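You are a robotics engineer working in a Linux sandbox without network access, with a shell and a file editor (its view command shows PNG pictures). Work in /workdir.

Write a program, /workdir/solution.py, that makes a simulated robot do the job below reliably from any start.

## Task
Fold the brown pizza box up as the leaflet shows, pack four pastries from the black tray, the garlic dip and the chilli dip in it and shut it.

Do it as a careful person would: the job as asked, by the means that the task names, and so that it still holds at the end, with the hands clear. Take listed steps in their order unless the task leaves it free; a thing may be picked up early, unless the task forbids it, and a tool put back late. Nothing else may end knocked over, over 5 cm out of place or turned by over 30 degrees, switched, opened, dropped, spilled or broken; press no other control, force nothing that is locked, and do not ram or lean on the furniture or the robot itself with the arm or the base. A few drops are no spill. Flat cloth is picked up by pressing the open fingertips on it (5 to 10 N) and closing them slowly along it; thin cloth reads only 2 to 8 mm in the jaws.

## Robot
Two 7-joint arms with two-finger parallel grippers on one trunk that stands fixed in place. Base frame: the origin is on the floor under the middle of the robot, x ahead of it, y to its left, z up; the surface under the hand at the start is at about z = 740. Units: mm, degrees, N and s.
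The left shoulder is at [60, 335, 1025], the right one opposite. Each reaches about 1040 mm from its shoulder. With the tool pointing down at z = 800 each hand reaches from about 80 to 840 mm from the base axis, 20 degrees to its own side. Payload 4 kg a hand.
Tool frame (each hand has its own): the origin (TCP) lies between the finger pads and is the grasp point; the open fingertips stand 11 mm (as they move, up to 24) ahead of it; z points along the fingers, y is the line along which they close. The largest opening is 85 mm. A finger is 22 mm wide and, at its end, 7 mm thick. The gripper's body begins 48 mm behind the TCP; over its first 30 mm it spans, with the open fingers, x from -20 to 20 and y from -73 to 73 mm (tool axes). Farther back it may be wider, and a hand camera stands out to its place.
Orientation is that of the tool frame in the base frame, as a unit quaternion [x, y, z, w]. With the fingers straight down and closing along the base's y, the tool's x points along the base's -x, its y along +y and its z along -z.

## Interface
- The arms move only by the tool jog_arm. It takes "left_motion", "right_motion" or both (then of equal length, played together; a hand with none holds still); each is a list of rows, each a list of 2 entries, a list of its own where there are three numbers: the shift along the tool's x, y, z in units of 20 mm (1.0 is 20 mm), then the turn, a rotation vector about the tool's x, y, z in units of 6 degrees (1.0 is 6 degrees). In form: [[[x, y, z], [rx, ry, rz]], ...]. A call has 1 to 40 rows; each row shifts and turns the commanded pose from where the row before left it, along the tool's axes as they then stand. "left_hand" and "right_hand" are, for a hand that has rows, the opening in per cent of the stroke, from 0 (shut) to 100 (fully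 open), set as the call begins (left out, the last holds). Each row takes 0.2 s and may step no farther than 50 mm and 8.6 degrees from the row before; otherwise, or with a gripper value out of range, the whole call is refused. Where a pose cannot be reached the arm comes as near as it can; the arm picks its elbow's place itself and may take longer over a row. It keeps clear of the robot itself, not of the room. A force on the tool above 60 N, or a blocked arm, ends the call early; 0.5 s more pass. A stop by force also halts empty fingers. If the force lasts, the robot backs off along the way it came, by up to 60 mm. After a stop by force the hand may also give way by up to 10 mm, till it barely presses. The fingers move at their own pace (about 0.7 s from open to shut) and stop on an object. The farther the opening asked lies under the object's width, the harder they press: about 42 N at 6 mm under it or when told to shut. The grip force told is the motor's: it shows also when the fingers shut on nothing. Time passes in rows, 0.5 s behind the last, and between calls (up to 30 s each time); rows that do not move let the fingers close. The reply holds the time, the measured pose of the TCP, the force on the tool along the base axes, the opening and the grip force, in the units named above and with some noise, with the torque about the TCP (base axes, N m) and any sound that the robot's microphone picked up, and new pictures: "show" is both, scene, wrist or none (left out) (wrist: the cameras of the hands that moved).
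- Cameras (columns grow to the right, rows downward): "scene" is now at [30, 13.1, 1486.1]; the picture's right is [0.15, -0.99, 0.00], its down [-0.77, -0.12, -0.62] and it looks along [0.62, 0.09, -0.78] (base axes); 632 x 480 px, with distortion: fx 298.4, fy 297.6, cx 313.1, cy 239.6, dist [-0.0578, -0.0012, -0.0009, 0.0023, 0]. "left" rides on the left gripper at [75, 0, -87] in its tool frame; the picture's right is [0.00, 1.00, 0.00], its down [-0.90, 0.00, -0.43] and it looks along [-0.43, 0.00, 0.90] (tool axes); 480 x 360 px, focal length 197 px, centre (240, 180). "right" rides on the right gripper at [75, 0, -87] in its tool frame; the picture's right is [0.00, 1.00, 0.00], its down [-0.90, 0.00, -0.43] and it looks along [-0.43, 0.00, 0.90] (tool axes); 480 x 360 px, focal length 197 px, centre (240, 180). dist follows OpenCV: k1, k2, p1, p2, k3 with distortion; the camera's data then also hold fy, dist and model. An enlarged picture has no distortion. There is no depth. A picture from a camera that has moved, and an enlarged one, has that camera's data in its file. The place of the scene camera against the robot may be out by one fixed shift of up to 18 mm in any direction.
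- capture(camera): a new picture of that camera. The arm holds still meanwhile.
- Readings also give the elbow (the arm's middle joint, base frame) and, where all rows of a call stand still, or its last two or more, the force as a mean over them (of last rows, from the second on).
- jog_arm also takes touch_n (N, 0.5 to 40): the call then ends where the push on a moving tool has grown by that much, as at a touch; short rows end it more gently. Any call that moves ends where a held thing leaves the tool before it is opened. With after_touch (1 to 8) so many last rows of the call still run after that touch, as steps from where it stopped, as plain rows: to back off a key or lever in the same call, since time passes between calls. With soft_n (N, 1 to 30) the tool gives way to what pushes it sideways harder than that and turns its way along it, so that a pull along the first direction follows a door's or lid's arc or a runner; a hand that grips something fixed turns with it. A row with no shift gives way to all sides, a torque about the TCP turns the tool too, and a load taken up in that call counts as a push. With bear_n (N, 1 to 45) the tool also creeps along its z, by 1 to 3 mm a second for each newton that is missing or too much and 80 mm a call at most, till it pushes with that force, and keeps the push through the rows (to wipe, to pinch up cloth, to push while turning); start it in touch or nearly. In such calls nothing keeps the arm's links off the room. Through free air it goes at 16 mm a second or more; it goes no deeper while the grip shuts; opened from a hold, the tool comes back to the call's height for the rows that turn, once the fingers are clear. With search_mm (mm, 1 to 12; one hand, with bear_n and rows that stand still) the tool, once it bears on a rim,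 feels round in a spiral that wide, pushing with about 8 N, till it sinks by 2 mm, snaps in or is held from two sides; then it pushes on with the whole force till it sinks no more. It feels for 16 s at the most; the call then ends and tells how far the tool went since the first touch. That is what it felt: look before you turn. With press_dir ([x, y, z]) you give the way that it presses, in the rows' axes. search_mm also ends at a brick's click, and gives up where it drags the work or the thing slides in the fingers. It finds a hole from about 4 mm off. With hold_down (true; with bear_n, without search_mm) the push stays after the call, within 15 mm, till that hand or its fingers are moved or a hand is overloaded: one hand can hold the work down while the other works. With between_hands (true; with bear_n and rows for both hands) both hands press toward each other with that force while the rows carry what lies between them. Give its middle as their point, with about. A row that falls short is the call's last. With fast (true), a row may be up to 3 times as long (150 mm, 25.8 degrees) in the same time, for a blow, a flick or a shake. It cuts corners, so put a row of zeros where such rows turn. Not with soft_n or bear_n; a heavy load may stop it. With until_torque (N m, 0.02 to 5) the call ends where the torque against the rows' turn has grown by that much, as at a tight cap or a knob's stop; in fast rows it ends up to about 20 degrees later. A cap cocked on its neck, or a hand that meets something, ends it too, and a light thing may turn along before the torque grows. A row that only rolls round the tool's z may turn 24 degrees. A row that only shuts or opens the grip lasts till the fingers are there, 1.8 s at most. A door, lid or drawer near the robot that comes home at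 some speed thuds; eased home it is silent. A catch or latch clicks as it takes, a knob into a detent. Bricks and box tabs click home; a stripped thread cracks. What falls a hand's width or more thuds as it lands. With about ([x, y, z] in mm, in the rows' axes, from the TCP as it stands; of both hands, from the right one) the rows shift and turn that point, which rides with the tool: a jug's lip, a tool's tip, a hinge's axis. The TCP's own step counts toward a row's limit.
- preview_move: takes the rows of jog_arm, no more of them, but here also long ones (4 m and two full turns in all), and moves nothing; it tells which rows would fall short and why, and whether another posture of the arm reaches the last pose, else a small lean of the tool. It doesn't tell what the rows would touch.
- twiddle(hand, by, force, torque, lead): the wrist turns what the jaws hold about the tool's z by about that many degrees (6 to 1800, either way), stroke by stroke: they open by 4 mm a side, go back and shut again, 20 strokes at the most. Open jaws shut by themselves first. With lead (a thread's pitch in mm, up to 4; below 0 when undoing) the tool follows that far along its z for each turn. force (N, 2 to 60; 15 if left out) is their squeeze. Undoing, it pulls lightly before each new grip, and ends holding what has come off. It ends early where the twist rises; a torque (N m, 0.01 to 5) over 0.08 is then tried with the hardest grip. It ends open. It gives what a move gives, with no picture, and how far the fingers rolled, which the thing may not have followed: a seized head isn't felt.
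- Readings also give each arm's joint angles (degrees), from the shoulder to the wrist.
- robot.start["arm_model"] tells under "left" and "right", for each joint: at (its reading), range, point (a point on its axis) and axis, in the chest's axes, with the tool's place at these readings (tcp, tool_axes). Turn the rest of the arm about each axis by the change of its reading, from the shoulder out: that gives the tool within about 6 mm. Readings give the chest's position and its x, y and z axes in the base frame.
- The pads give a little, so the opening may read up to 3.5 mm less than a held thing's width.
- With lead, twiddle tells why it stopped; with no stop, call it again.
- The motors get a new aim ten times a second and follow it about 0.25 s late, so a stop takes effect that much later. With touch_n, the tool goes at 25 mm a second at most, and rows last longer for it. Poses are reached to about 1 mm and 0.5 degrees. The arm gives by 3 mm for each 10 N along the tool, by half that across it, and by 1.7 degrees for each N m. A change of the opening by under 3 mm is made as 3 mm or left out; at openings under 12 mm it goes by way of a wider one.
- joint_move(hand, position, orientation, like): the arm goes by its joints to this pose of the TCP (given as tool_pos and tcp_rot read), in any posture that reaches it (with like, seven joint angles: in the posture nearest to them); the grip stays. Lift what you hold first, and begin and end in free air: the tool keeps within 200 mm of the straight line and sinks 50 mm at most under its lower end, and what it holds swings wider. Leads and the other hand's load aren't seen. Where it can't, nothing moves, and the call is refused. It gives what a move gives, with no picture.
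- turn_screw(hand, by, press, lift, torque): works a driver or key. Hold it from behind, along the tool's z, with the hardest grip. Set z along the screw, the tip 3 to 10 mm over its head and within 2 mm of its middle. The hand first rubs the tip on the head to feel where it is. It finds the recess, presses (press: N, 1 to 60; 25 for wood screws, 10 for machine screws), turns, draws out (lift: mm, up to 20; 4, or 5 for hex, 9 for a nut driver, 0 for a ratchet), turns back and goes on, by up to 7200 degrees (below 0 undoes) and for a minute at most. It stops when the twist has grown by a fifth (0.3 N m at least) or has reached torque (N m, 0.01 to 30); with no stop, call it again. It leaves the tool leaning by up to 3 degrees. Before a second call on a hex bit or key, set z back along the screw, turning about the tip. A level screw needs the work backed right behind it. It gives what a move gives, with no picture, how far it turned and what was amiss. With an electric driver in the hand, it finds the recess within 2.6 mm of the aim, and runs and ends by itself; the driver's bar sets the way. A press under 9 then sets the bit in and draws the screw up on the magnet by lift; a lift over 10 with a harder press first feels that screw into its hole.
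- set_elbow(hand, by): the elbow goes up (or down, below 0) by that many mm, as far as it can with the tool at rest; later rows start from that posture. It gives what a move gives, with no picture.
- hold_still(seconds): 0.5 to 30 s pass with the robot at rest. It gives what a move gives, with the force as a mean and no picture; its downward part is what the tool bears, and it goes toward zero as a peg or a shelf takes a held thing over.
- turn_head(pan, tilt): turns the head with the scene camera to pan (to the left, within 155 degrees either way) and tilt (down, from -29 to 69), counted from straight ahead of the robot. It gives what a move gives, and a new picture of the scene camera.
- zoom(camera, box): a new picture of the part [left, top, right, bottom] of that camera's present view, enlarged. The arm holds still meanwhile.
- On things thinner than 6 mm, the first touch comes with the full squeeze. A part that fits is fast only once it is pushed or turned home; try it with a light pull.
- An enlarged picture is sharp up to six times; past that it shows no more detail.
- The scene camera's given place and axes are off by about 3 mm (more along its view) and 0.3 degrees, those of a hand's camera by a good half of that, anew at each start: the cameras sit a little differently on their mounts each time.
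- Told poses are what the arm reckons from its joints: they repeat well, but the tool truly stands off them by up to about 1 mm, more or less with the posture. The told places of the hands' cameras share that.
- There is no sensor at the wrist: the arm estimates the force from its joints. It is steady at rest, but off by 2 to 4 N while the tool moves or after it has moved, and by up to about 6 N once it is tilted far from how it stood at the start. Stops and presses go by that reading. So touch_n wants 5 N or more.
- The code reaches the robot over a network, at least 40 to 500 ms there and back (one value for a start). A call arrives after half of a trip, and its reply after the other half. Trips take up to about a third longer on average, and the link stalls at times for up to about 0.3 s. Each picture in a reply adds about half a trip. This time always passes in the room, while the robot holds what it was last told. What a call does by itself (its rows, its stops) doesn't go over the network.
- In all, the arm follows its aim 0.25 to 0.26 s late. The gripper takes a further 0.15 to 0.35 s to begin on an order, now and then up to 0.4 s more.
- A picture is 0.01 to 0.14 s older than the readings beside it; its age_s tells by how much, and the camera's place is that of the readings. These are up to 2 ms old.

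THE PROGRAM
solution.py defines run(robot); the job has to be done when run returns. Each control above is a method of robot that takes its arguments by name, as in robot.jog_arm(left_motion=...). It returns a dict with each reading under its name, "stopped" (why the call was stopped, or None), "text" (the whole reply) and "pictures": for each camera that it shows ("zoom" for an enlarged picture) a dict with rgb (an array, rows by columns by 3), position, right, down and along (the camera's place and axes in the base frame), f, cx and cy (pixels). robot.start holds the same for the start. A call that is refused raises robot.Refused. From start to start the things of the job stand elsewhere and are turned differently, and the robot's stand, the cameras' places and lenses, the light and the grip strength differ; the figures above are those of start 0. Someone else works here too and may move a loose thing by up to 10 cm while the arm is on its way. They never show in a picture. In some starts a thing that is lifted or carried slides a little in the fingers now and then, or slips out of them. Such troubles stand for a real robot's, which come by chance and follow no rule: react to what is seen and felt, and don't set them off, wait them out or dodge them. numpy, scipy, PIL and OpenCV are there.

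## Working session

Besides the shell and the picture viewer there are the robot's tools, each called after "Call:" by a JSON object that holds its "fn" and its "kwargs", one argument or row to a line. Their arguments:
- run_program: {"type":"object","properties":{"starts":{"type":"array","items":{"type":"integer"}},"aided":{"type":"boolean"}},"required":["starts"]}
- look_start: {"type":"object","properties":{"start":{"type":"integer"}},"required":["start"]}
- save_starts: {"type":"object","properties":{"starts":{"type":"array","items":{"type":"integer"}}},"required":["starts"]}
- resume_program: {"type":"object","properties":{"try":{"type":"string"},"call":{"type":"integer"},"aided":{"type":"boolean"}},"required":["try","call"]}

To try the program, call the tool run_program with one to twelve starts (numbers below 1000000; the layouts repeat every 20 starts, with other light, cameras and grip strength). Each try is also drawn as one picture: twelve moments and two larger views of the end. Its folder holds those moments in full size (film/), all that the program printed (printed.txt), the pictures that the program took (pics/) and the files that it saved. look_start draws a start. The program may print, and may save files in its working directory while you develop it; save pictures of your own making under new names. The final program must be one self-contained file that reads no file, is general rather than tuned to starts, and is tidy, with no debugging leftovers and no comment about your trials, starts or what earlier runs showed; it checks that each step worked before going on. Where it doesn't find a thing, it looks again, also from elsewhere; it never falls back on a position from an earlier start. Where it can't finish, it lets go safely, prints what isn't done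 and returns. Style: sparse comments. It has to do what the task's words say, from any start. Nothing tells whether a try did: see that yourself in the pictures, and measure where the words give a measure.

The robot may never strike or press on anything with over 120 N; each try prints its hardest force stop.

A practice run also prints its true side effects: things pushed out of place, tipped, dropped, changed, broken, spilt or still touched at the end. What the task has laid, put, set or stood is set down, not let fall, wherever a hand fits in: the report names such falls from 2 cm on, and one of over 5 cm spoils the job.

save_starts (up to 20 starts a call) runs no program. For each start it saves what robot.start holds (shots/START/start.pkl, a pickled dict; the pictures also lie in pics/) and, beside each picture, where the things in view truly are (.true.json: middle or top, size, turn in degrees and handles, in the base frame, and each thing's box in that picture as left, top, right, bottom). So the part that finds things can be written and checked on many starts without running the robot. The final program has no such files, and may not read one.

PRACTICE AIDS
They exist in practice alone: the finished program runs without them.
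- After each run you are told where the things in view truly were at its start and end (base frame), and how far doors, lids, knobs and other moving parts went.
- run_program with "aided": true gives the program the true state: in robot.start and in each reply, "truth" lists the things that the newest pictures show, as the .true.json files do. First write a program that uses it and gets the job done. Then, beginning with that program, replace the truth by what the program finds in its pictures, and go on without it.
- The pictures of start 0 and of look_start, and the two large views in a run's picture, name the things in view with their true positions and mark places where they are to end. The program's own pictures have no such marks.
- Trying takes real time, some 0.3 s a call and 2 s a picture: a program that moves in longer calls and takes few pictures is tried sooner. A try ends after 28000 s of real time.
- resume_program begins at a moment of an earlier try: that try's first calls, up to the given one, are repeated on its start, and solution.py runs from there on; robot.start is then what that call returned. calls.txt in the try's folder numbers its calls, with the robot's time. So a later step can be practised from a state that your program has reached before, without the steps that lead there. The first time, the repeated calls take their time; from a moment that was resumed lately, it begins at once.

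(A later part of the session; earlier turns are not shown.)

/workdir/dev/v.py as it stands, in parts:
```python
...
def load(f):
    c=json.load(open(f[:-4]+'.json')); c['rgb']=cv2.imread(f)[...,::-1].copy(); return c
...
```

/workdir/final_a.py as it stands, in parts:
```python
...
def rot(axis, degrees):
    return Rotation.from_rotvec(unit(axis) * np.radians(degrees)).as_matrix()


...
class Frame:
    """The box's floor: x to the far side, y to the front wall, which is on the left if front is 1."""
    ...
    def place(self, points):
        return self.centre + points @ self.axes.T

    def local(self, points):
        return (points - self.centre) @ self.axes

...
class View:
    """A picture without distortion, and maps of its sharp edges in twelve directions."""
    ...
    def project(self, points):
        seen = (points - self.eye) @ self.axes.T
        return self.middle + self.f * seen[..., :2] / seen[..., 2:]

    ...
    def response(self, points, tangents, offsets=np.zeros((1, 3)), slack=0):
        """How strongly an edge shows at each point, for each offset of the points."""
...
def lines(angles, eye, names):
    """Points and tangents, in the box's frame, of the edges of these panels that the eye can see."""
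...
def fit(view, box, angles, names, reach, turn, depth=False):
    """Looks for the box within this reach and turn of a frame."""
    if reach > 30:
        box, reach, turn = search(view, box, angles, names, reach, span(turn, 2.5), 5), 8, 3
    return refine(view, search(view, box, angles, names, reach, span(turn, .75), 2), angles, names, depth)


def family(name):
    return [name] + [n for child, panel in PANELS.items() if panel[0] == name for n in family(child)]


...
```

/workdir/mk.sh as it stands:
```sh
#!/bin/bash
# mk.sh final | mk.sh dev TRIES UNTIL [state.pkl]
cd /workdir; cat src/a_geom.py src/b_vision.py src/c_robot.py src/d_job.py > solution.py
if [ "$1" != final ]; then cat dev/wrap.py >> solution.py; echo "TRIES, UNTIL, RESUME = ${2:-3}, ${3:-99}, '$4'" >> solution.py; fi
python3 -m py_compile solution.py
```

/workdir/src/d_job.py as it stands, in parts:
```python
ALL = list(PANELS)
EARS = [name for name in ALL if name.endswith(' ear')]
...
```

```bash
cd /workdir && sed -n 400,689p src/d_job.py; cat mont.py; cat dev/load.py
```

```text
        for side in ('far side', 'near side'):
            self.measure_panel(side)
        for name in EARS:
            self.demand(name, 70, 45)

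    def measure_front(self):
        self.aside()
        self.locate(['front'])
        straight, creased = (range(0, 67, 2), [0], [0]), (range(36, 61, 6), (30, 45, 60), range(0, 61, 10))
        trials = [{**self.angles, **dict(zip(family('front'), angles))}
                  for ranges in (straight, creased) for angles in itertools.product(*ranges)]
        self.angles = max(trials, key=lambda trial: match(self.view, self.box, trial, family('front')))

    def lift_front(self, under):
        """Lifts the box by its near side, so that a finger fits under the flat front wall at the pose under()."""
        arms, (front, back) = self.arms, self.hands

        def wall(box):
            return box.pose((-102, 10, 24), -90, (0, -12))
        arms.go({front: [shift(under(), self.box.vec(0, 25, 100))], back: [shift(wall(self.box), 90 * Z)]},
                widths={front: 0, back: 55})
        self.pinch(back, wall, 55, 1, 8, ['front'])
        arms.move(back, shift(wall(self.box), self.box.vec(7, 0, 60)), step=12)
        arms.move(front, shift(under(), self.box.vec(0, 22, 100)), shift(under(), self.box.vec(0, 22, 12)))
        arms.move(front, shift(under(), self.box.vec(0, 4, 7)), under(), step=8)
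        arms.move(back, shift(wall(self.box), self.box.vec(2, 0, 12)), step=8)
        arms.release(back, 45)
        arms.rise(back, 70)

    def raise_front(self):
        """Raises the front wall and creases its rim and inner wall, with closed fingers: an open one would curl."""
        arms, (front, back) = self.arms, self.hands

        def pushing(angle, depth=14):
            chain = Leaf(self.box, (-40, 81.5), (0, 1), 107)
            azimuth, lean = np.interp(angle, (30, 80), (-90, 0)), np.interp(angle, (15, 88), (48, 12))
            tool = chain.finger(angle, azimuth, (0, lean), depth)
            return arms.pressing(front, tool, np.interp(angle, (16, 18, 70, 86), (0, 3, 3, 1)) * chain.inward(angle))

        def nail(y, z, lean):
            return self.box.pose((-40, y, z), 0, (0, lean))

        def raising():
            if self.angle('rim'):
                return [nail(140, 76, 12), nail(75, 76, 12)]
            return [pushing(angle) for angle in np.linspace(max(18, self.angle('front') - 20), 86, 10)]
        if self.retry:
            self.measure_front()
        if self.angle('front') < 24:
            self.lift_front(lambda: pushing(16, 22))
        else:
            arms.move(front, *[shift(raising()[0], self.box.vec(0, 12, z)) for z in (100, 0)], width=0)
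        held = self.hold(back, self.box, (0, -22), -90, (0, -25), 26)
        self.locate(['front'])
        arms.move(front, *raising(), step=12)
        roll = [arms.pressing(front, nail(y, z, lean), self.box.vec(0, fy, fz))
                for y, z, lean, fy, fz in ((81, 91, 12, -3, -1), (70, 86, 12, -3, -3), (62, 77, 12, -2, -5),
                                           (56, 65, 12, 0, -5), (53, 55, 12, 0, -6), (52, 42, 10, 2, -7),
                                           (53, 29, 6, 3, -6), (56, 20, 2, 4, -4))]
        if not self.angle('rim'):
            # Half a roll first: with the rim bent, the inner wall comes down on the ears without pushing them in.
            arms.move(front, *roll[:5], step=6)
            arms.move(front, *roll[3::-1], pushing(75), *roll[:3], step=10)
        for tool in roll[3:]:
            arms.move(front, tool, step=5)
            caught = arms.force(front) > 25
            if caught:
                break
        arms.move(front, shift(arms.aim[front], self.box.vec(0, -10, 18)), nail(45, 65, 12), nail(60, 115, 12), step=12)
        self.unhold(back, held)
        self.angles['front'] = 50
        self.measure_front()
        if caught or not self.angle('rim'):
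            raise Trouble('the front wall has not taken its creases')

    def front_wall(self):
        """Straddles the front wall, presses its inner wall down over the ears and squeezes the two together."""
        arms, (front, back) = self.arms, self.hands

        def jaws(y, z, lean=0):
            return self.box.pose((0, y, z), 0, (0, lean), (0, 24.5, tips(42)))
        self.raise_front()
        self.hover(front, lambda box: jaws(135, 120, 28), 42, ['front'])
        held = self.hold(back, self.box, (0, -22), -90, (0, -25), 26)
        arms.move(front, jaws(135, 64, 28))
        arms.move(front, jaws(47, 64, 28), step=10)
        down = ((46, 50, 26, 0, -3), (45, 36, 18, 1, -5), (44, 20, 8, 4, -4), (44, 8, 0, 4, -2))
        arms.move(front, *[arms.pressing(front, jaws(y, z, lean), self.box.vec(0, fy, fz))
                           for y, z, lean, fy, fz in down], step=5)
        self.unhold(back, held)
        arms.clicks = 0
        for _ in range(5):
            arms.grip(front, 0, 6)
            width = arms.width(front)
            if width < 14:
                break
            arms.grip(front, width + 4)
        arms.grip(front, min(85, width + 36))
        arms.rise(front, 80, step=25)
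        if not 5 < width < 14:
            raise Trouble('the inner wall does not close')
        self.angles.update({'front': 90, 'rim': 88, 'inner': 92, 'far side': 90, 'near side': 90,
                            'far front ear': 90, 'near front ear': 90})

    def lock_front(self):
        """Strokes the double wall down to start its tabs in their slots, then presses the rim until they click."""
        arms, (front, back) = self.arms, self.hands
        arms.go({front: [self.box.pose((0, 78, 90), 0)], back: [self.box.pose((0, -400, 130), 0, (0, -10))]})
        self.pinch(front, lambda box: box.pose((0, 78, 26), 0), 40, 5, 14, ['rim'], closed=6)
        arms.rise(front, -20, step=2)
        arms.move(front, arms.measured(front), step=4)
        arms.release(front, 40)
        arms.rise(front, 70)
        for x in (-50, 50):
            tool = self.box.pose((x, 78, 53), 0)
            arms.move(front, shift(tool, 30 * Z), width=0)
            arms.move(front, shift(tool, 5 * Z))
            arms.move(front, arms.pressing(front, tool, -26 * Z), step=3)
            arms.move(front, shift(tool, 30 * Z), step=10)
        arms.rise(front, 25)
        if not arms.clicks:
            raise Trouble('the tabs have not clicked')

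    def take_front(self):
        """Pinches the front wall. Gives the grip's pose as a function of the box's tip about its back crease."""
        arms, hand = self.arms, self.hands[0]

        def jaws(box, lean, tip=0):
            turn = box.axes @ rot(X, tip) @ box.axes.T
            point = box.point(0, -81.5) + turn @ box.vec(0, 159.5, 16)
            R = turn @ orient(box.yaw, *box.vec(lean, 0)[:2])
            return posed(point - tips(0) * R[:, 2], R, box.yaw)
        lean = easiest(hand, LEANS, lambda lean: [jaws(self.box, lean), drawn_back(jaws(self.box, lean, 42), 70)])
        self.pinch(hand, lambda box: jaws(box, lean, self.angle('floor')), 40, 5, 14,
                   ['back'] * (not self.angle('floor')))
        goal = self.work_place(LID_ROOM)
        if not self.angle('floor') and norm(goal.centre - self.box.centre) + 3 * abs(self.box.yaw) > 18:
            arms.move(hand, shift(jaws(self.box, lean), Z), shift(jaws(goal, lean), Z), jaws(goal, lean),
                      step=12, turn=3)
            self.box = goal
            self.locate(['back'])
            return functools.partial(jaws, goal, lean)
        return functools.partial(jaws, self.box, lean)

    def tip(self, jaws, angle):
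        """Turns the pinched box about its back crease, and lets go."""
        arms, hand = self.arms, self.hands[0]
        arms.move(hand, *map(jaws, np.linspace(self.angle('floor'), angle, 8)[1:]), step=9)
        self.angles['floor'] = angle
        arms.release(hand, 40)
        arms.move(hand, drawn_back(arms.aim[hand], 80), step=25)
        self.aside()
        self.measure_lid()

    def back_wall(self):
        """Raises the back wall by the lid's end, then presses it home against the ears."""
        arms, (front, back), lean = self.arms, self.hands, (0, -46)
        arms.go({front: [self.box.pose((0, 78, 100), 0)], back: [self.box.pose((0, -380, 130), 90, lean)]},
                widths={front: 40, back: 0})
        level, box = self.take_front()(), self.box
        chain, wall = Leaf(box, (0, -81.5), (0, -1), 247), Leaf(box, (0, -81.5), (0, -1), 51)
        under = chain.finger(7, 90, lean, 22)
        arms.move(front, level + np.r_[box.vec(0, 2.3, .5), 0, box.vec(0, 8)[:2]], step=5, turn=2)
        arms.move(back, shift(under, box.vec(0, -25, 100)), shift(under, box.vec(0, -25, 3)))
        arms.move(back, under, step=8)
        arms.move(front, arms.pressing(front, level, -5 * Z), step=5, turn=2)
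        sweep = [chain.finger(angle, np.interp(angle, (30, 80), (90, 0)), lean, 26) for angle in np.linspace(9, 84, 13)]
        slide = [chain.finger(angle, 0, lean, depth) for angle, depth in ((85, 110), (86, 205))]
        arms.move(back, *sweep, *slide, step=16)
        arms.go({front: [arms.pressing(front, level, box.vec(0, -14, -5))],
                 back: [arms.pressing(back, wall.finger(90, 0, lean, 10), box.vec(0, 16))]}, step=3)
        arms.wait(5)
        arms.go({front: [level], back: [slide[-1]]}, step=4)
        arms.move(back, *slide[::-1], *sweep[:4:-1], shift(sweep[5], box.vec(0, -50, 50)), step=25)
        arms.release(front, 40)
        arms.rise(front, 70)
        self.angles['back'] = 40
        self.aside()
        self.measure_lid()
        self.demand('back', 30, 20)

    def start_crease(self, name, azimuth, reach):
        """Pinches a flat panel of the raised lid from the lid's end, and turns it about its crease."""
        arms, hand, sx = self.arms, self.hands[1], PANELS[name][1][0]
        spot = V(121 * sx, -243 if sx else -301, CARD / 2)

        def jaws(skew, angle=0):
            R, t = folded({**self.angles, name: angle})[name]
            x, z = (self.box.axes @ R @ rot(Z, skew) @ axis for axis in (X * cos(azimuth), Y))
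            return posed(self.box.place(R @ spot + t) - tips(0) * z, np.c_[x, np.cross(z, x), z],
                         self.box.yaw + self.box.front * azimuth)
        skew = easiest(hand, LEANS[:13], lambda skew: [jaws(skew), drawn_back(jaws(skew), 120), jaws(skew, reach)])
        arms.move(hand, drawn_back(jaws(skew), 120), drawn_back(jaws(skew), 50), width=36)
        arms.move(hand, jaws(skew), step=14)
        arms.grip(hand, 0, 4)
        if not 1 < arms.width(hand) < 8:
            arms.grip(hand, 36)
            raise Trouble(f'the {name} is not between the fingers')
        arms.move(hand, *[jaws(skew, angle) for angle in np.linspace(0, reach, 9)[1:]], turn=6)
        self.angles[name] = .55 * reach
        arms.wait(3)
        arms.move(hand, *[jaws(skew, angle) for angle in np.linspace(reach, .55 * reach, 5)[1:]])
        arms.grip(hand, 24)
        arms.move(hand, drawn_back(arms.aim[hand], 120), step=25)

    def stand_up(self):
        if self.retry:
            self.aside()
            self.measure_lid()
        if self.angle('floor'):
            self.tip(self.take_front(), 0)
        if self.angle('floor'):
            raise Trouble('the box still lies on its lid')

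    def lay_on_lid(self):
        """Starts the creases of the wings and the flap, and tips the box so that the table backs the lid."""
        self.stand_up()
        jaws = self.take_front()
        self.measure(family('back'), {'back': self.angle('back') + span(6, .75)})
        for name, azimuth, reach in (('far wing', 0, 80), ('near wing', 180, 80), ('flap', 180, 56)):
            if self.angle(name) < 15:
                self.start_crease(name, azimuth, reach)
        self.arms.move(self.hands[1], np.r_[self.box.point(0, -430, 230), self.arms.aim[self.hands[1]][3], 0, 0])
        self.tip(jaws, self.angle('back') - 2)
        if not self.angle('floor'):
            raise Trouble('the box does not lie on its lid')

    def lid_panel(self, name):
        """Folds a wing or the flap while the other hand presses the lid on the table."""
        arms, (sx, sy, _) = self.arms, PANELS[name][1]
        holder, folder = self.hands[::-1 if sx < 0 else 1]
        if sx:
            spot, y = ((0, -175), -245) if sx > 0 else ((10, -270), -202)
            crease, azimuth, leans = (97 * sx, y), 90 + 90 * sx, [(k * sx, -20 * sx) for k in (12, 9, 6, 3)]
            fold, limits = (158, (3, 8, 9), 8, 60), (88, 78)
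        else:
            # The flap stays short of square: pressing on the front wall, it keeps the lid shut.
            spot, crease, azimuth, leans = (0, -190), (0, -286), 90, [(0, -42)]
            fold, limits = (102, (7, 9, 10), 1, 40), (46, 35)

        def leaf():
            return Leaf(self.box, crease, (sx, sy), 42)
        if self.retry:
            self.aside()
            self.measure_lid()
        if self.angle(name) < 15 or not self.angle('floor'):
            self.lay_on_lid()
        lean = easiest(folder, leans, lambda lean: [shift(leaf().finger(25, azimuth, lean), 12 * sx * X)])
        slant = (0, -10 if sx < 0 else 15)
        arms.go({holder: [self.box.pose((*spot, 175), 90, slant)],
                 folder: [shift(leaf().finger(25, azimuth, lean), 165 * Z)]},
                widths={holder: 85, folder: 0})
        self.locate(['front', name])
        held = self.hold(holder, self.box, spot, 90, slant, 28)
        self.bend(folder, name, leaf(), azimuth, lean, *fold)
        self.unhold(holder, held)
        self.aside()
        self.locate(['front', name])
        self.measure_panel(name)
        self.demand(name, *limits)

    def in_box(self, spot):
        return (abs(self.box.local(V(*spot[:2], TABLE))[:2]) < (100, 80)).all()

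    def outside(self, kind, view, middle, halves, step, fallen):
        """The things of this kind in the picture that are not packed yet, the nearest to the middle first."""
        things = find(kind, view, middle[0] + span(halves[0], step), middle[1] + span(halves[1], step), fallen)
        packed = [self.box.point(*slot[1:3])[:2] for slot in self.packed]
        loose = [thing for thing in things if thing[0] > self.edge and all(norm(thing[:2] - at) > 20 for at in packed)]
        return sorted(loose, key=lambda thing: norm(thing[:2] - middle[:2]))

    def hand_for(self, spot):
        """Gives the hand on this spot's side, and takes the other away from the box."""
        hand, other = HANDS[::1 if spot[1] > self.box.centre[1] - 80 * self.box.front else -1]
        if abs(self.arms.aim[other][1] - self.box.centre[1]) < 380:
            away = V(min(self.box.centre[0], 520), self.box.centre[1] + 430 * SIDE[other], TABLE + 150)
            self.travel(other, np.r_[away, self.arms.aim[other][3], 0, 0])
        return hand

    def look_from_above(self, kind, spot):
        hand, spot = self.hand_for(spot), V(*spot[:2], TABLE + 150)
        spot[2] = max(spot[2], self.headroom(spot))
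        self.travel(hand, within_reach(hand, np.r_[spot, 0, 0, 0]), width=85, show='wrist')
        return self.outside(kind, self.wrist_view(hand), spot, (160, 160), 1.5, True)

    def look_from_afar(self, kind, side, fallen):
        middle = V(self.edge + 250, 340 * side, TABLE)
        things = self.outside(kind, self.scene(middle, 370), middle, (270, 370), 1.5, fallen)
        return sorted((thing for thing in things if not self.in_box(thing)),
                      key=lambda thing: (thing[3] != UPRIGHT, norm(thing[:2] - self.box.centre[:2])))
import sys,glob
from PIL import Image, ImageDraw
# mont.py run cols scale names...
run=sorted(glob.glob(f'/workdir/runs/{sys.argv[1]}*'))[-1]; cols=int(sys.argv[2]); w=int(sys.argv[3])
fs=[]
for n in sys.argv[4:]:
    if n.startswith('last'):
        fs+=[f for f in sorted(glob.glob(f'{run}/pics/*.png'))][-int(n[4:]):]
    else: fs+=sorted(glob.glob(f'{run}/{n}*.png' if '/' in n else f'{run}/pics/{n}*.png'))
h=w*3//4; rows=(len(fs)+cols-1)//cols
W=Image.new('RGB',(w*cols,h*rows))
for j,f in enumerate(fs):
    im=Image.open(f).convert('RGB').resize((w,h),Image.LANCZOS); ImageDraw.Draw(im).text((3,3),f.split('/')[-1],fill=(0,255,255))
    W.paste(im,(w*(j%cols),h*(j//cols)))
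W.save('/tmp/a.png'); print(len(fs))
import glob,re,pickle,json,sys
exec(''.join(open(f'/workdir/src/{n}.py').read() for n in ('a_geom','b_vision','c_robot','d_job')))
NM = dict(Rs='near side', Ls='far side', Rfe='near front ear', Lfe='far front ear', Rbe='near back ear', Lbe='far back ear', fw='front', wt='rim', iw='inner', bw='back', lid='lid', flap='flap', Rw='near wing', Lw='far wing')
def shots(run, tag, step):
    """(view, box, angles at the step's start, truth) for each zoom whose call site contains tag and is followed by a LOC line"""
    try: S=pickle.load(open(f'{run}/state{step}.pkl','rb'))
    except FileNotFoundError: return
    L=open(run+'/log.txt').read().split('\n'); zs=[i for i,l in enumerate(L) if re.match(r'#\d+ t=\d+ zoom',l)]
    ps=sorted(glob.glob(run+'/pics/*zoom.png'),key=lambda f:int(f.split('/')[-1].split('_')[0]))[-len(zs):]; zs=zs[-len(ps):]
    for i,p in zip(zs,ps):
        m=re.match(r'\s+LOC \[\s*(\S+)\s+(\S+?)\s*\],(\S+) ',L[i+1])
        if tag in L[i] and m:
            d=json.load(open(p[:-3]+'json')); d['rgb']=cv2.imread(p)[...,::-1].copy()
            yield p, View(d,S['fix'][1]), Frame(*map(float,m.groups()),S['box'][1]['front']), dict(S['angles'][1]), {NM[k]:float(v) for k,v in re.findall(r'(\w+)=(-?\d+)\b',L[i+1].split('tilt')[-1]) if k in NM}
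```

```bash
cd /workdir && sed -n 95,125p runs/088_start253/calls.txt | tr '\n' ';'; ls runs/088_start253/pics | grep png | tr '\n' ' '; python3 mont.py 088_start253 3 520 133_zoom 146_zoom 160_zoom 161_zoom 163_zoom 164_zoom 2>&1 | tail -3
```

```text
95 211.8 s jog_arm;96 215.4 s jog_arm;97 219.9 s hold_still;98 222.3 s jog_arm;99 224.8 s jog_arm;100 227.2 s jog_arm;101 227.2 s zoom;102 235.7 s jog_arm;103 236.5 s jog_arm;104 236.5 s zoom;105 238.7 s jog_arm;106 240.6 s jog_arm;107 242.3 s jog_arm;108 244.2 s jog_arm;109 245.8 s jog_arm;110 247.9 s jog_arm;111 249.6 s jog_arm;112 250.6 s jog_arm;113 251.7 s jog_arm;114 252.6 s jog_arm;115 254.2 s jog_arm;116 254.2 s zoom;117 260.9 s jog_arm;118 264.4 s jog_arm;119 269.0 s jog_arm;120 270.1 s jog_arm;121 271.3 s jog_arm;122 272.4 s jog_arm;123 273.5 s jog_arm;124 274.5 s jog_arm;125 277.0 s jog_arm;000_left.png 000_right.png 000_scene.png 005_scene.png 006_zoom.png 007_zoom.png 009_zoom.png 012_zoom.png 013_zoom.png 016_zoom.png 017_zoom.png 019_zoom.png 027_zoom.png 029_zoom.png 036_zoom.png 046_zoom.png 054_zoom.png 057_zoom.png 063_zoom.png 080_zoom.png 092_zoom.png 095_zoom.png 112_zoom.png 129_zoom.png 133_zoom.png 146_zoom.png 160_zoom.png 161_zoom.png 163_zoom.png 164_zoom.png 171_zoom.png 172_zoom.png 179_zoom.png 180_zoom.png 186_zoom.png 187_zoom.png 193_zoom.png 194_zoom.png 6
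```

View /tmp/a.png

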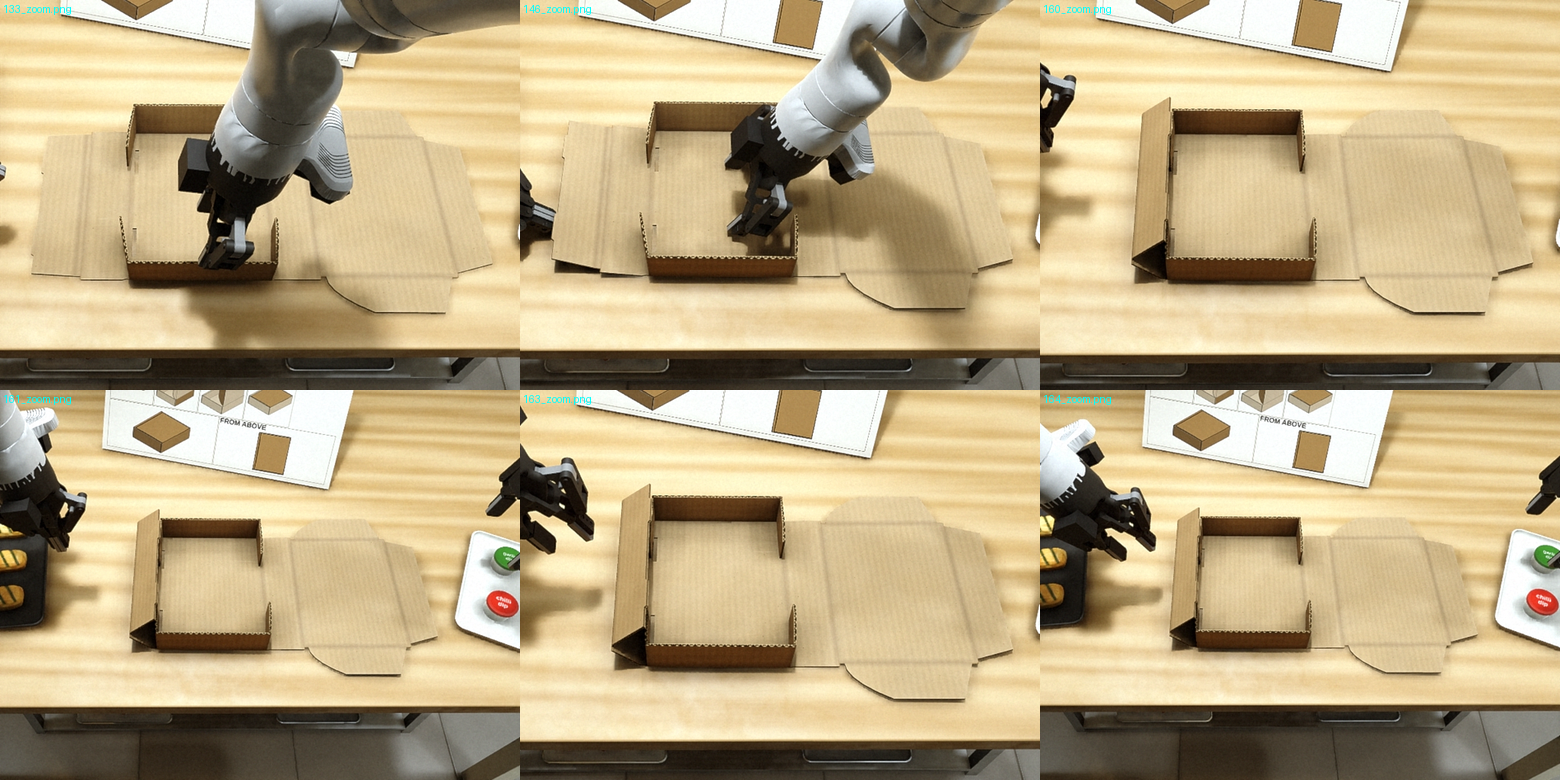

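```bash
cd /workdir && cat src/b_vision.py | sed -n 1,215p
```

```text
class View:
    """A picture without distortion, and maps of its sharp edges in twelve directions."""

    def __init__(self, picture, fix=None):
        self.rgb, self.f, self.middle = picture['rgb'], picture['f'], V(picture['cx'], picture['cy'])
        self.eye, self.axes = V(*picture['position']), V(picture['right'], picture['down'], picture['along'])
        self.maps = {}
        if fix is not None:
            self.correct(fix)

    def correct(self, fix):
        self.eye, self.axes = fix[0] @ self.eye + fix[1], self.axes @ fix[0].T

    def project(self, points):
        seen = (points - self.eye) @ self.axes.T
        return self.middle + self.f * seen[..., :2] / seen[..., 2:]

    def sample(self, picture, grid):
        uv = self.project(grid).astype(np.float32)
        return cv2.remap(picture, uv[..., 0], uv[..., 1], cv2.INTER_LINEAR).astype(np.float32)

    def plan(self, xs, ys, z=TABLE):
        """The picture laid on a level plane (rows along x, columns along y), and where it is valid."""
        grid = np.stack(np.broadcast_arrays(xs[:, None], ys, z), -1)
        uv = self.project(grid)
        return self.sample(self.rgb, grid), ((uv >= 0) & (uv <= V(*self.rgb.shape[1::-1]) - 1)).all(-1)

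    def light(self):
        return np.log(self.rgb[..., 0].astype(np.float32) + 25)

    def edges(self, slack):
        if 0 not in self.maps:
            light, maps = np.log(self.rgb.astype(np.float32) + 25), []
            v, u = np.mgrid[-7:8, -7:8]
            for angle in range(0, 180, 15):
                along, across = u * cos(angle) + v * sin(angle), v * cos(angle) - u * sin(angle)
                kernel = across * np.exp(-(across / .8) ** 2 / 2 - (along / 3) ** 2 / 2)
                slope = cv2.filter2D(light, -1, (kernel / (kernel * across).sum()).astype(np.float32))
                slope = np.sqrt(cv2.transform(slope * slope, np.ones((1, 3))))
                usual = cv2.GaussianBlur(slope, (0, 0), 3.5)
                maps.append((slope - usual) / (usual + .008))
            self.maps[0] = np.pad(maps, ((0, 0), (1, 1), (1, 1)))
        if slack not in self.maps:
            wide = [cv2.dilate(m, np.ones((2 * slack + 1,) * 2)) for m in self.maps[0]]
            self.maps[slack] = np.array([m - cv2.GaussianBlur(m, (0, 0), 3 + 3 * slack) for m in wide])
        return self.maps[slack]

    def response(self, points, tangents, offsets=np.zeros((1, 3)), slack=0):
        """How strongly an edge shows at each point, for each offset of the points."""
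        maps = self.edges(slack)
        run = self.project(points + tangents) - self.project(points)
        way = np.round(heading(run.T) / 15).astype(int) % 12
        uv = np.clip(self.project(points + offsets[:, None]) + 1, 0, V(*maps.shape[:0:-1]) - 1.001)
        if slack:
            u, v = np.moveaxis((uv + .5).astype(int), -1, 0)
            return maps[way, v, u]
        (u, v), (a, b) = np.moveaxis(uv.astype(int), -1, 0), np.moveaxis(uv % 1, -1, 0)
        return ((maps[way, v, u] * (1 - a) + maps[way, v, u + 1] * a) * (1 - b)
                + (maps[way, v + 1, u] * (1 - a) + maps[way, v + 1, u + 1] * a) * b)


def lines(angles, eye, names):
    """Points and tangents, in the box's frame, of the edges of these panels that the eye can see."""
    placed, points, tangents = folded(angles), [], []
    for name in names:
        R, t = placed[name]
        parent, _, outline = PANELS[name]
        at, out, up = EDGES[name][0] @ R.T + t, EDGES[name][1] @ R.T, R[:, 2]
        sight = eye - R @ outline[0] - t
        skin = np.sign(sight @ up) * up * CARD / 2
        cut_shows = (unit(eye - at) * out).sum(1) > .15
        points += [at + skin, at[cut_shows] - skin]
        tangents += [np.cross(out, up), np.cross(out, up)[cut_shows]]
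        if parent and abs(angles.get(name, 0)) > 35:
            at, below = dotted(*outline[:2]) @ R.T + t, placed[parent][0][:, 2]
            inside = min(sight @ up, sight @ below) > 0
            points.append(at + unit(up + below) * CARD / 2 * (1.4 if inside else -1))
            tangents.append(np.tile(unit(at[1] - at[0]), (len(at), 1)))
    points, tangents = np.vstack(points), np.vstack(tangents)
    rays, visible = unit(eye - points), np.ones(len(points), bool)
    for name, (R, t) in placed.items():
        outline, p, ray = PANELS[name][2], (points - t) @ R, rays @ R
        way = (CARD / 2 - p[:, 2]) / (ray[:, 2] + 1e-9)
        inside = (((p + way[:, None] * ray)[:, None] - outline) * outward(outline)).sum(2).max(1) < 0
        visible &= ~(inside & (way > 0) & (abs(p[:, 2] - CARD / 2) > 1.2 * CARD / 2))
    return points[visible], tangents[visible]


def search(view, box, angles, names, reach, turns, step):
    """The frame, on a grid round this one, that fits the picture best."""
    points, tangents = lines(angles, box.local(view.eye), names)
    offsets = V(*itertools.product(span(reach, step), span(reach, step), [0]))
    slack = int(np.ceil(.5 * step * view.f / norm(view.eye - box.centre)))
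    best = (-np.inf, box)
    for turn in turns:
        turned = box.moved(0, 0, turn)
        scores = view.response(turned.place(points), tangents @ turned.axes.T, offsets, slack).mean(1)
        if scores.max() > best[0]:
            best = scores.max(), turned.moved(*offsets[scores.argmax(), :2])
    return best[1]


def refine(view, box, angles, names, depth=False):
    """The nearest best frame and its score; with depth it may also leave the table along the line of sight."""
    points, tangents = lines(angles, box.local(view.eye), names)
    sight, lift = unit(view.eye - box.centre), np.zeros(3)
    for step in (1.5, 1.5, 1, 1, .5, .5, .25, .25):
        offsets = V(*[V(x, y, 0) + 4 * z * sight
                      for x, y, z in itertools.product((0, -1, 1), (0, -1, 1), (0, -1, 1) if depth else [0])]) * step
        turned = [box.moved(0, 0, turn * step * .3) for turn in (0, -1, 1)]
        scores = V(*[view.response(f.place(points), tangents @ f.axes.T, offsets + lift).mean(1) for f in turned])
        i, j = np.unravel_index(scores.argmax(), scores.shape)
        box, lift = turned[i].moved(*offsets[j, :2]), lift + offsets[j, 2] * Z
    return box, scores.max(), lift[2]


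def fit(view, box, angles, names, reach, turn, depth=False):
    """Looks for the box within this reach and turn of a frame."""
    if reach > 30:
        box, reach, turn = search(view, box, angles, names, reach, span(turn, 2.5), 5), 8, 3
    return refine(view, search(view, box, angles, names, reach, span(turn, .75), 2), angles, names, depth)


def family(name):
    return [name] + [n for child, panel in PANELS.items() if panel[0] == name for n in family(child)]


def match(view, box, angles, names):
    points, tangents = lines(angles, box.local(view.eye), names)
    return sum(view.response(box.place(points), tangents @ box.axes.T, slack=slack).sum()
               for slack in (0, 2)) / (2 * len(points) + 16)


def crest(view, box, angles, names):
    """How well upright panels fit: mostly by the flutes, which dash the cut edges that face up."""
    placed, dashes = folded(angles), []
    for name in names:
        (R, t), (at, out) = placed[name], EDGES[name]
        up = out @ R[2] > .6
        along = np.cross(out[up], Z)[:, None] * span(6, 1.)[:, None]
        for across in (-.8, 0, .8):
            light = view.sample(view.light, box.place((at[up, None] + along + across * Z) @ R.T + t))
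            dashes.append(abs(light[:, 3:] - light[:, :-3]).mean(1))
    return np.sqrt(np.concatenate(dashes)).mean() + .1 * match(view, box, angles, names)


def gauge(view, box, angles, ranges, names, score=match):
    """The angles with the creases in `ranges` set to what fits the edges of these panels best."""
    trials = [{**angles, **dict(zip(ranges, values))} for values in itertools.product(*ranges.values())]
    return max(trials, key=lambda trial: score(view, box, trial, names))


def table_edge(view):
    """The x of the table's near edge: roughly by the wood's colour, then by its brightness."""
    xs = np.arange(165., 520)
    picture, valid = view.plan(xs, span(550, 5))

    def rise(values, run, most):
        return np.mean(np.clip(values[run:] - values[:-run], -most, most) * (valid[run:] & valid[:-run]), 1)
    warmth = picture[..., 0] - picture[..., 2]
    rough, fine = rise(warmth / np.median(warmth[-100:]), 20, .7), rise(np.log(picture[..., 0] + 10), 4, .3)
    if rough.max() < .2:
        raise Trouble("the table's edge was not found")
    start = max(0, rough.argmax() - 8)
    first = start + fine[start:start + 36].argmax()
    return xs[first + np.flatnonzero(fine[first:first + 20] > .4 * fine[first])[-1]]


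class Room:
    """How far each place on the table is from the things that stand on it."""
    STEP = 2.5

    def __init__(self, view, edge):
        xs, ys = np.arange(edge + 8, edge + 600, self.STEP), span(650, self.STEP)
        picture, valid = view.plan(xs, ys, TABLE + 6)
        warmth = cv2.blur(picture[..., 0] - picture[..., 2], (2, 2))
        plain = np.uint8(valid & (warmth < .35 * np.median(warmth[valid])))
        plain, taken = cv2.morphologyEx(plain, cv2.MORPH_OPEN, np.ones((3, 3))), np.zeros_like(plain)
        for outline in cv2.findContours(plain, cv2.RETR_EXTERNAL, cv2.CHAIN_APPROX_SIMPLE)[0]:
            if cv2.contourArea(outline) * self.STEP ** 2 > 4000:
                cv2.fillConvexPoly(taken, cv2.convexHull(outline), 1)
        taken = np.pad(taken, ((80, 0), (0, 0)))
        outside, inside = (cv2.distanceTransform(mask, cv2.DIST_L2, 5) for mask in (1 - taken, taken))
        self.corner, self.free = V(xs[0] - 80 * self.STEP, ys[0]), (outside - inside) * self.STEP

    def clearance(self, points):
        cells = np.clip((points[..., :2] - self.corner) / self.STEP + .5, 0, V(*self.free.shape) - 1).astype(int)
        return self.free[cells[..., 0], cells[..., 1]].min(-1)


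# A thing on the table is [x, y, heading, how it lies]; one on its side is rolled a quarter turn about its heading.
UPRIGHT, ON_SIDE, UPSIDE_DOWN = range(3)


def gap(points, things):
    """The least distance from these points to any of these things."""
    least = np.inf
    for kind, thing in things:
        core, radius = ((23, 8), 10) if kind == 'pastry' else ((0, 0), 22)
        beyond = abs((points - thing[:2]) @ rot(Z, thing[2])[:2, :2]) - core
        least = min(least, norm(np.maximum(beyond, 0)).min() - radius)
    return least


def peaks(score, least, apart):
    found, score = [], score.copy()
    while score.max() > least and len(found) < 14:
        i, j = np.unravel_index(score.argmax(), score.shape)
        found.append((i, j))
        cv2.circle(score, (int(j), int(i)), apart, -1, -1)
    return found
```

```bash
cd /workdir && cat > dev/off.py <<'E'
exec(open('/workdir/dev/load.py').read())
def pic(run, n):
    p = sorted(glob.glob(f'/workdir/runs/{run}/pics/{n:03d}_*.png'))[0]
    d = json.load(open(p[:-3]+'json')); d['rgb'] = cv2.imread(p)[..., ::-1].copy(); return d
def zooms(run): return [int(p.split('/')[-1].split('_')[0]) for p in sorted(glob.glob(f'/workdir/runs/{run}/pics/*_zoom.png'), key=lambda f:int(f.split('/')[-1].split('_')[0]))]
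def resurvey(run):
    z = zooms(run)
    view = View(pic(run, z[0]))
    seen, score, _ = max((fit(view, Frame(480, 0, 0, front), {}, ALL, 180, 45) for front in (1, -1)), key=lambda f: f[1])
    k = 1
    if score <= .45:
        seen, score, _ = max((fit(View(pic(run, z[1])), Frame(480, 0, 0, front), {}, ALL, 320, 90) for front in (1, -1)), key=lambda f: f[1]); k = 2
    seen, s2, lift = fit(View(pic(run, z[k])), seen, {}, ALL, 12, 3, depth=True)
    close = []
    for n in z[k+2:k+6]:
        f = fit(View(pic(run, n)), seen, {}, ALL, 30, 1.5); close.append(np.r_[f[0].centre[:2], f[0].yaw]); print(n, close[-1].round(1), round(f[1],2))
    box = Frame(*np.mean(close, 0), seen.front); turn = rot(Z, box.yaw - seen.yaw)
    print('survey', round(score,2), round(s2,2), round(lift,1), box.centre.round(1), round(box.yaw,1))
    return box, (turn, box.centre - turn @ (seen.centre + lift * Z))
E
cat > /tmp/t.py <<'E'
exec(open('/workdir/dev/off.py').read())
run='088_start253'
box, fix = resurvey(run)
ang={'far side':90,'near side':90,**{e:84 for e in EARS},'front':50}
for n,a in ((133,0),(146,0),(160,50),(161,50),(163,50),(164,50)):
    v=View(pic(run,n),fix); ang['front']=a
    names=[k for k in ALL if k not in family('front')]
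    b=Frame(482,-63,-1,1)
    for r,t in ((16,3),(110,15)):
        f,s,_=fit(v,b,ang,names,r,t); print(n,r,f.centre.round(1),round(f.yaw,1),round(s,3))
    if n==160:
        im=v.rgb.copy(); pts,tg=lines(ang,f.local(v.eye),names); r=v.response(f.place(pts),tg@f.axes.T)[0]
        im=cv2.resize(im,None,fx=2,fy=2,interpolation=cv2.INTER_CUBIC)
        for (u,w),q in zip(v.project(f.place(pts)),r): cv2.circle(im,(int(2*u+1),int(2*w+1)),2,(0,255,0) if q>.2 else (255,0,255),-1)
        cv2.imwrite('/tmp/a.png',im[...,::-1])
E
python3 /tmp/t.py
```

```text
12 [445.8 -58.1 -17. ] 0.49
13 [452.3 -60.1 -17.4] 0.99
16 [451.5 -56.6 -17.1] 0.56
17 [444.3 -59.6 -17.4] 0.98
survey 0.92 0.91 1.7 [448.5 -58.6 740. ] -17.2
133 16 [482.5 -45.5 740. ] -0.2 0.234
133 110 [482.5 -45.5 740. ] -0.2 0.234
146 16 [486.8 -47.2 740. ] 0.1 0.135
146 110 [486.8 -47.2 740. ] 0.1 0.135
160 16 [486.8 -47.8 740. ] -0.6 0.476
160 110 [486.8 -47.8 740. ] -0.5 0.476
161 16 [487.2 -47.5 740. ] -0.4 0.585
161 110 [487.2 -47.5 740. ] -0.4 0.585
163 16 [487.2 -47.8 740. ] -0.4 0.462
163 110 [487.2 -47.8 740. ] -0.4 0.462
164 16 [487.  -47.5 740. ] -0.5 0.607
164 110 [487.  -47.5 740. ] -0.5 0.607
```

View /tmp/a.png

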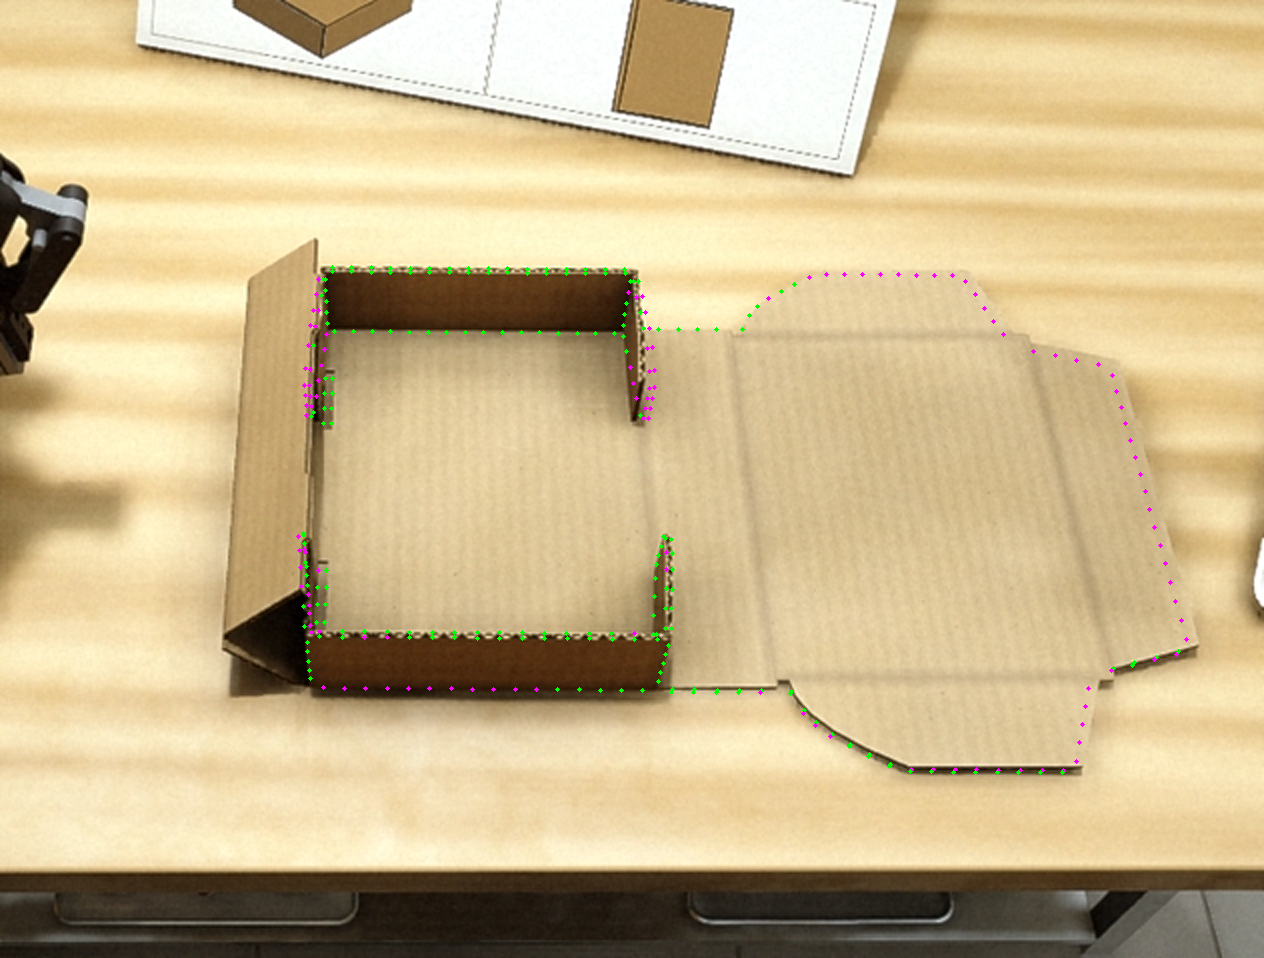

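```bash
cd /workdir && cat dev/wrap.py | head -90; ./mk.sh dev 4 9
```

```text
import pickle, traceback, os
np.set_printoptions(precision=1, suppress=True, linewidth=200)
NM = dict(Rs='near side', Ls='far side', Rfe='near front ear', Lfe='far front ear', Rbe='near back ear', Lbe='far back ear', fw='front', wt='rim', iw='inner', bw='back', lid='lid', flap='flap', Rw='near wing', Lw='far wing')
TN = dict(Rs='right side', Ls='left side', Rfe='right front ear', Lfe='left front ear', Rbe='right back ear', Lbe='left back ear', fw='front wall', wt='wall top', iw='inner wall', bw='back wall', lid='lid', flap='lid flap', Rw='right lid wing', Lw='left lid wing')
N = [0]; LOGF = open('log.txt', 'w')
def log(*a): print(*a, file=LOGF, flush=True)
def where(): return '>'.join(f'{f.name}:{f.lineno}' for f in traceback.extract_stack() if f.name in Job.__dict__ and f.name not in ('attempt', 'steps'))
_call = Arms.call
def call(self, control, **kw):
    r = _call(self, control, **kw); N[0] += 1
    extra = ' | '.join(l for l in r['text'].split('\n') if l.strip() and not l.startswith(('t:', 'left_', 'right_', 'chest', 'head', 'left joints allow', 'right joints allow')))[:240]
    hs = [h for h in HANDS if h + '_motion' in kw]
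    log(f"#{N[0]} t={self.read['t']:.0f} {control} {where()}", *[f"{h[0]} p={self.aim[h]} lag={(self.measured(h) - self.aim[h])[:3]} F={V(*self.read[h + '_force'])} w={self.width(h)} g={self.squeeze(h)}" for h in hs], '>> ' + extra if extra and control != 'zoom' else '')
    return r
Arms.call = call
def truth(job):
    T = {t['name'].replace('brown pizza box', '').strip(): t for t in job.arms.read.get('truth') or []}
    if '' not in T: return ''
    b = T['']; flip = (lambda k: {'R': 'L', 'L': 'R'}.get(k[0], k[0]) + k[1:]) if job.box.front < 0 else (lambda k: k)
    return f"err={(job.box.centre - b['centre'])[:2]},{wrap(job.box.yaw - b['yaw'], 180):.1f} tilt={b['tilt']} " + ' '.join(f"{k}={T[TN[flip(k)]]['now']:.0f}" for k in NM if TN[flip(k)] in T and abs(T[TN[flip(k)]]['now']) > 2)
_locate = Job.locate
def locate(self, unsure=()):
    m = _locate(self, unsure)
    log(f"   LOC {self.box.centre[:2]},{self.box.yaw:.1f} moved={m:.0f} score={match(self.view, self.box, self.angles, ALL):.2f}", truth(self)); return m
Job.locate = locate
def attempt(self, step, tries=3):
    def logged():
        try: step()
        except (Trouble, self.arms.robot.Refused) as e:
            tb = [f'{f.name}:{f.lineno}' for f in traceback.extract_tb(e.__traceback__)][1:]
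            print(f'TROUBLE #{N[0]}', str(e)[:150], tb[:3]); log('TROUBLE', e, tb); raise
        finally:
            if self.box: log('   EST', ' '.join(f'{k}={self.angles[v]:.0f}' for k, v in NM.items() if v in self.angles), 'clicks', self.arms.clicks, 'edge', self.edge)
    return _attempt(self, logged, TRIES)
_attempt = Job.attempt; Job.attempt = attempt
KEEP = ('head', 'fix', 'box', 'edge', 'room', 'angles', 'overfold', 'packed')
def freeze(v): return (type(v).__name__, v.__dict__) if isinstance(v, (View, Frame, Room)) else (None, v)
def thaw(k, v):
    if not k: return v
    o = object.__new__(globals()[k]); o.__dict__.update(v); return o
def run(robot):
    first = 0
    if RESUME:
        robot.start['arm_model'] = pickle.load(open(RESUME, 'rb'))['model']
        if 'left_tool_pos' not in robot.start: robot.start.update(robot.hold_still(seconds=.5))
    job = Job(robot)
    if RESUME:
        S = pickle.load(open(RESUME, 'rb')); first = S['step']; N[0] = S['n']; job.arms.aim = S['aim']; job.arms.clicks = S['clicks']
        for k in KEEP: setattr(job, k, thaw(*S[k]))
    for i, (name, step) in enumerate(job.steps()):
        if i < first: continue
        if i >= UNTIL: return
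        pickle.dump(dict({k: freeze(getattr(job, k)) for k in KEEP}, step=i, n=N[0], aim=job.arms.aim, clicks=job.arms.clicks, model=robot.start['arm_model']), open(f'state{i}.pkl', 'wb'))
        log(f'=== {i} {name} from call {N[0]}')
        problem = job.attempt(step)
        if problem: print('FAILED', name, problem); return
    print('DONE', job.arms.read['t'])
```

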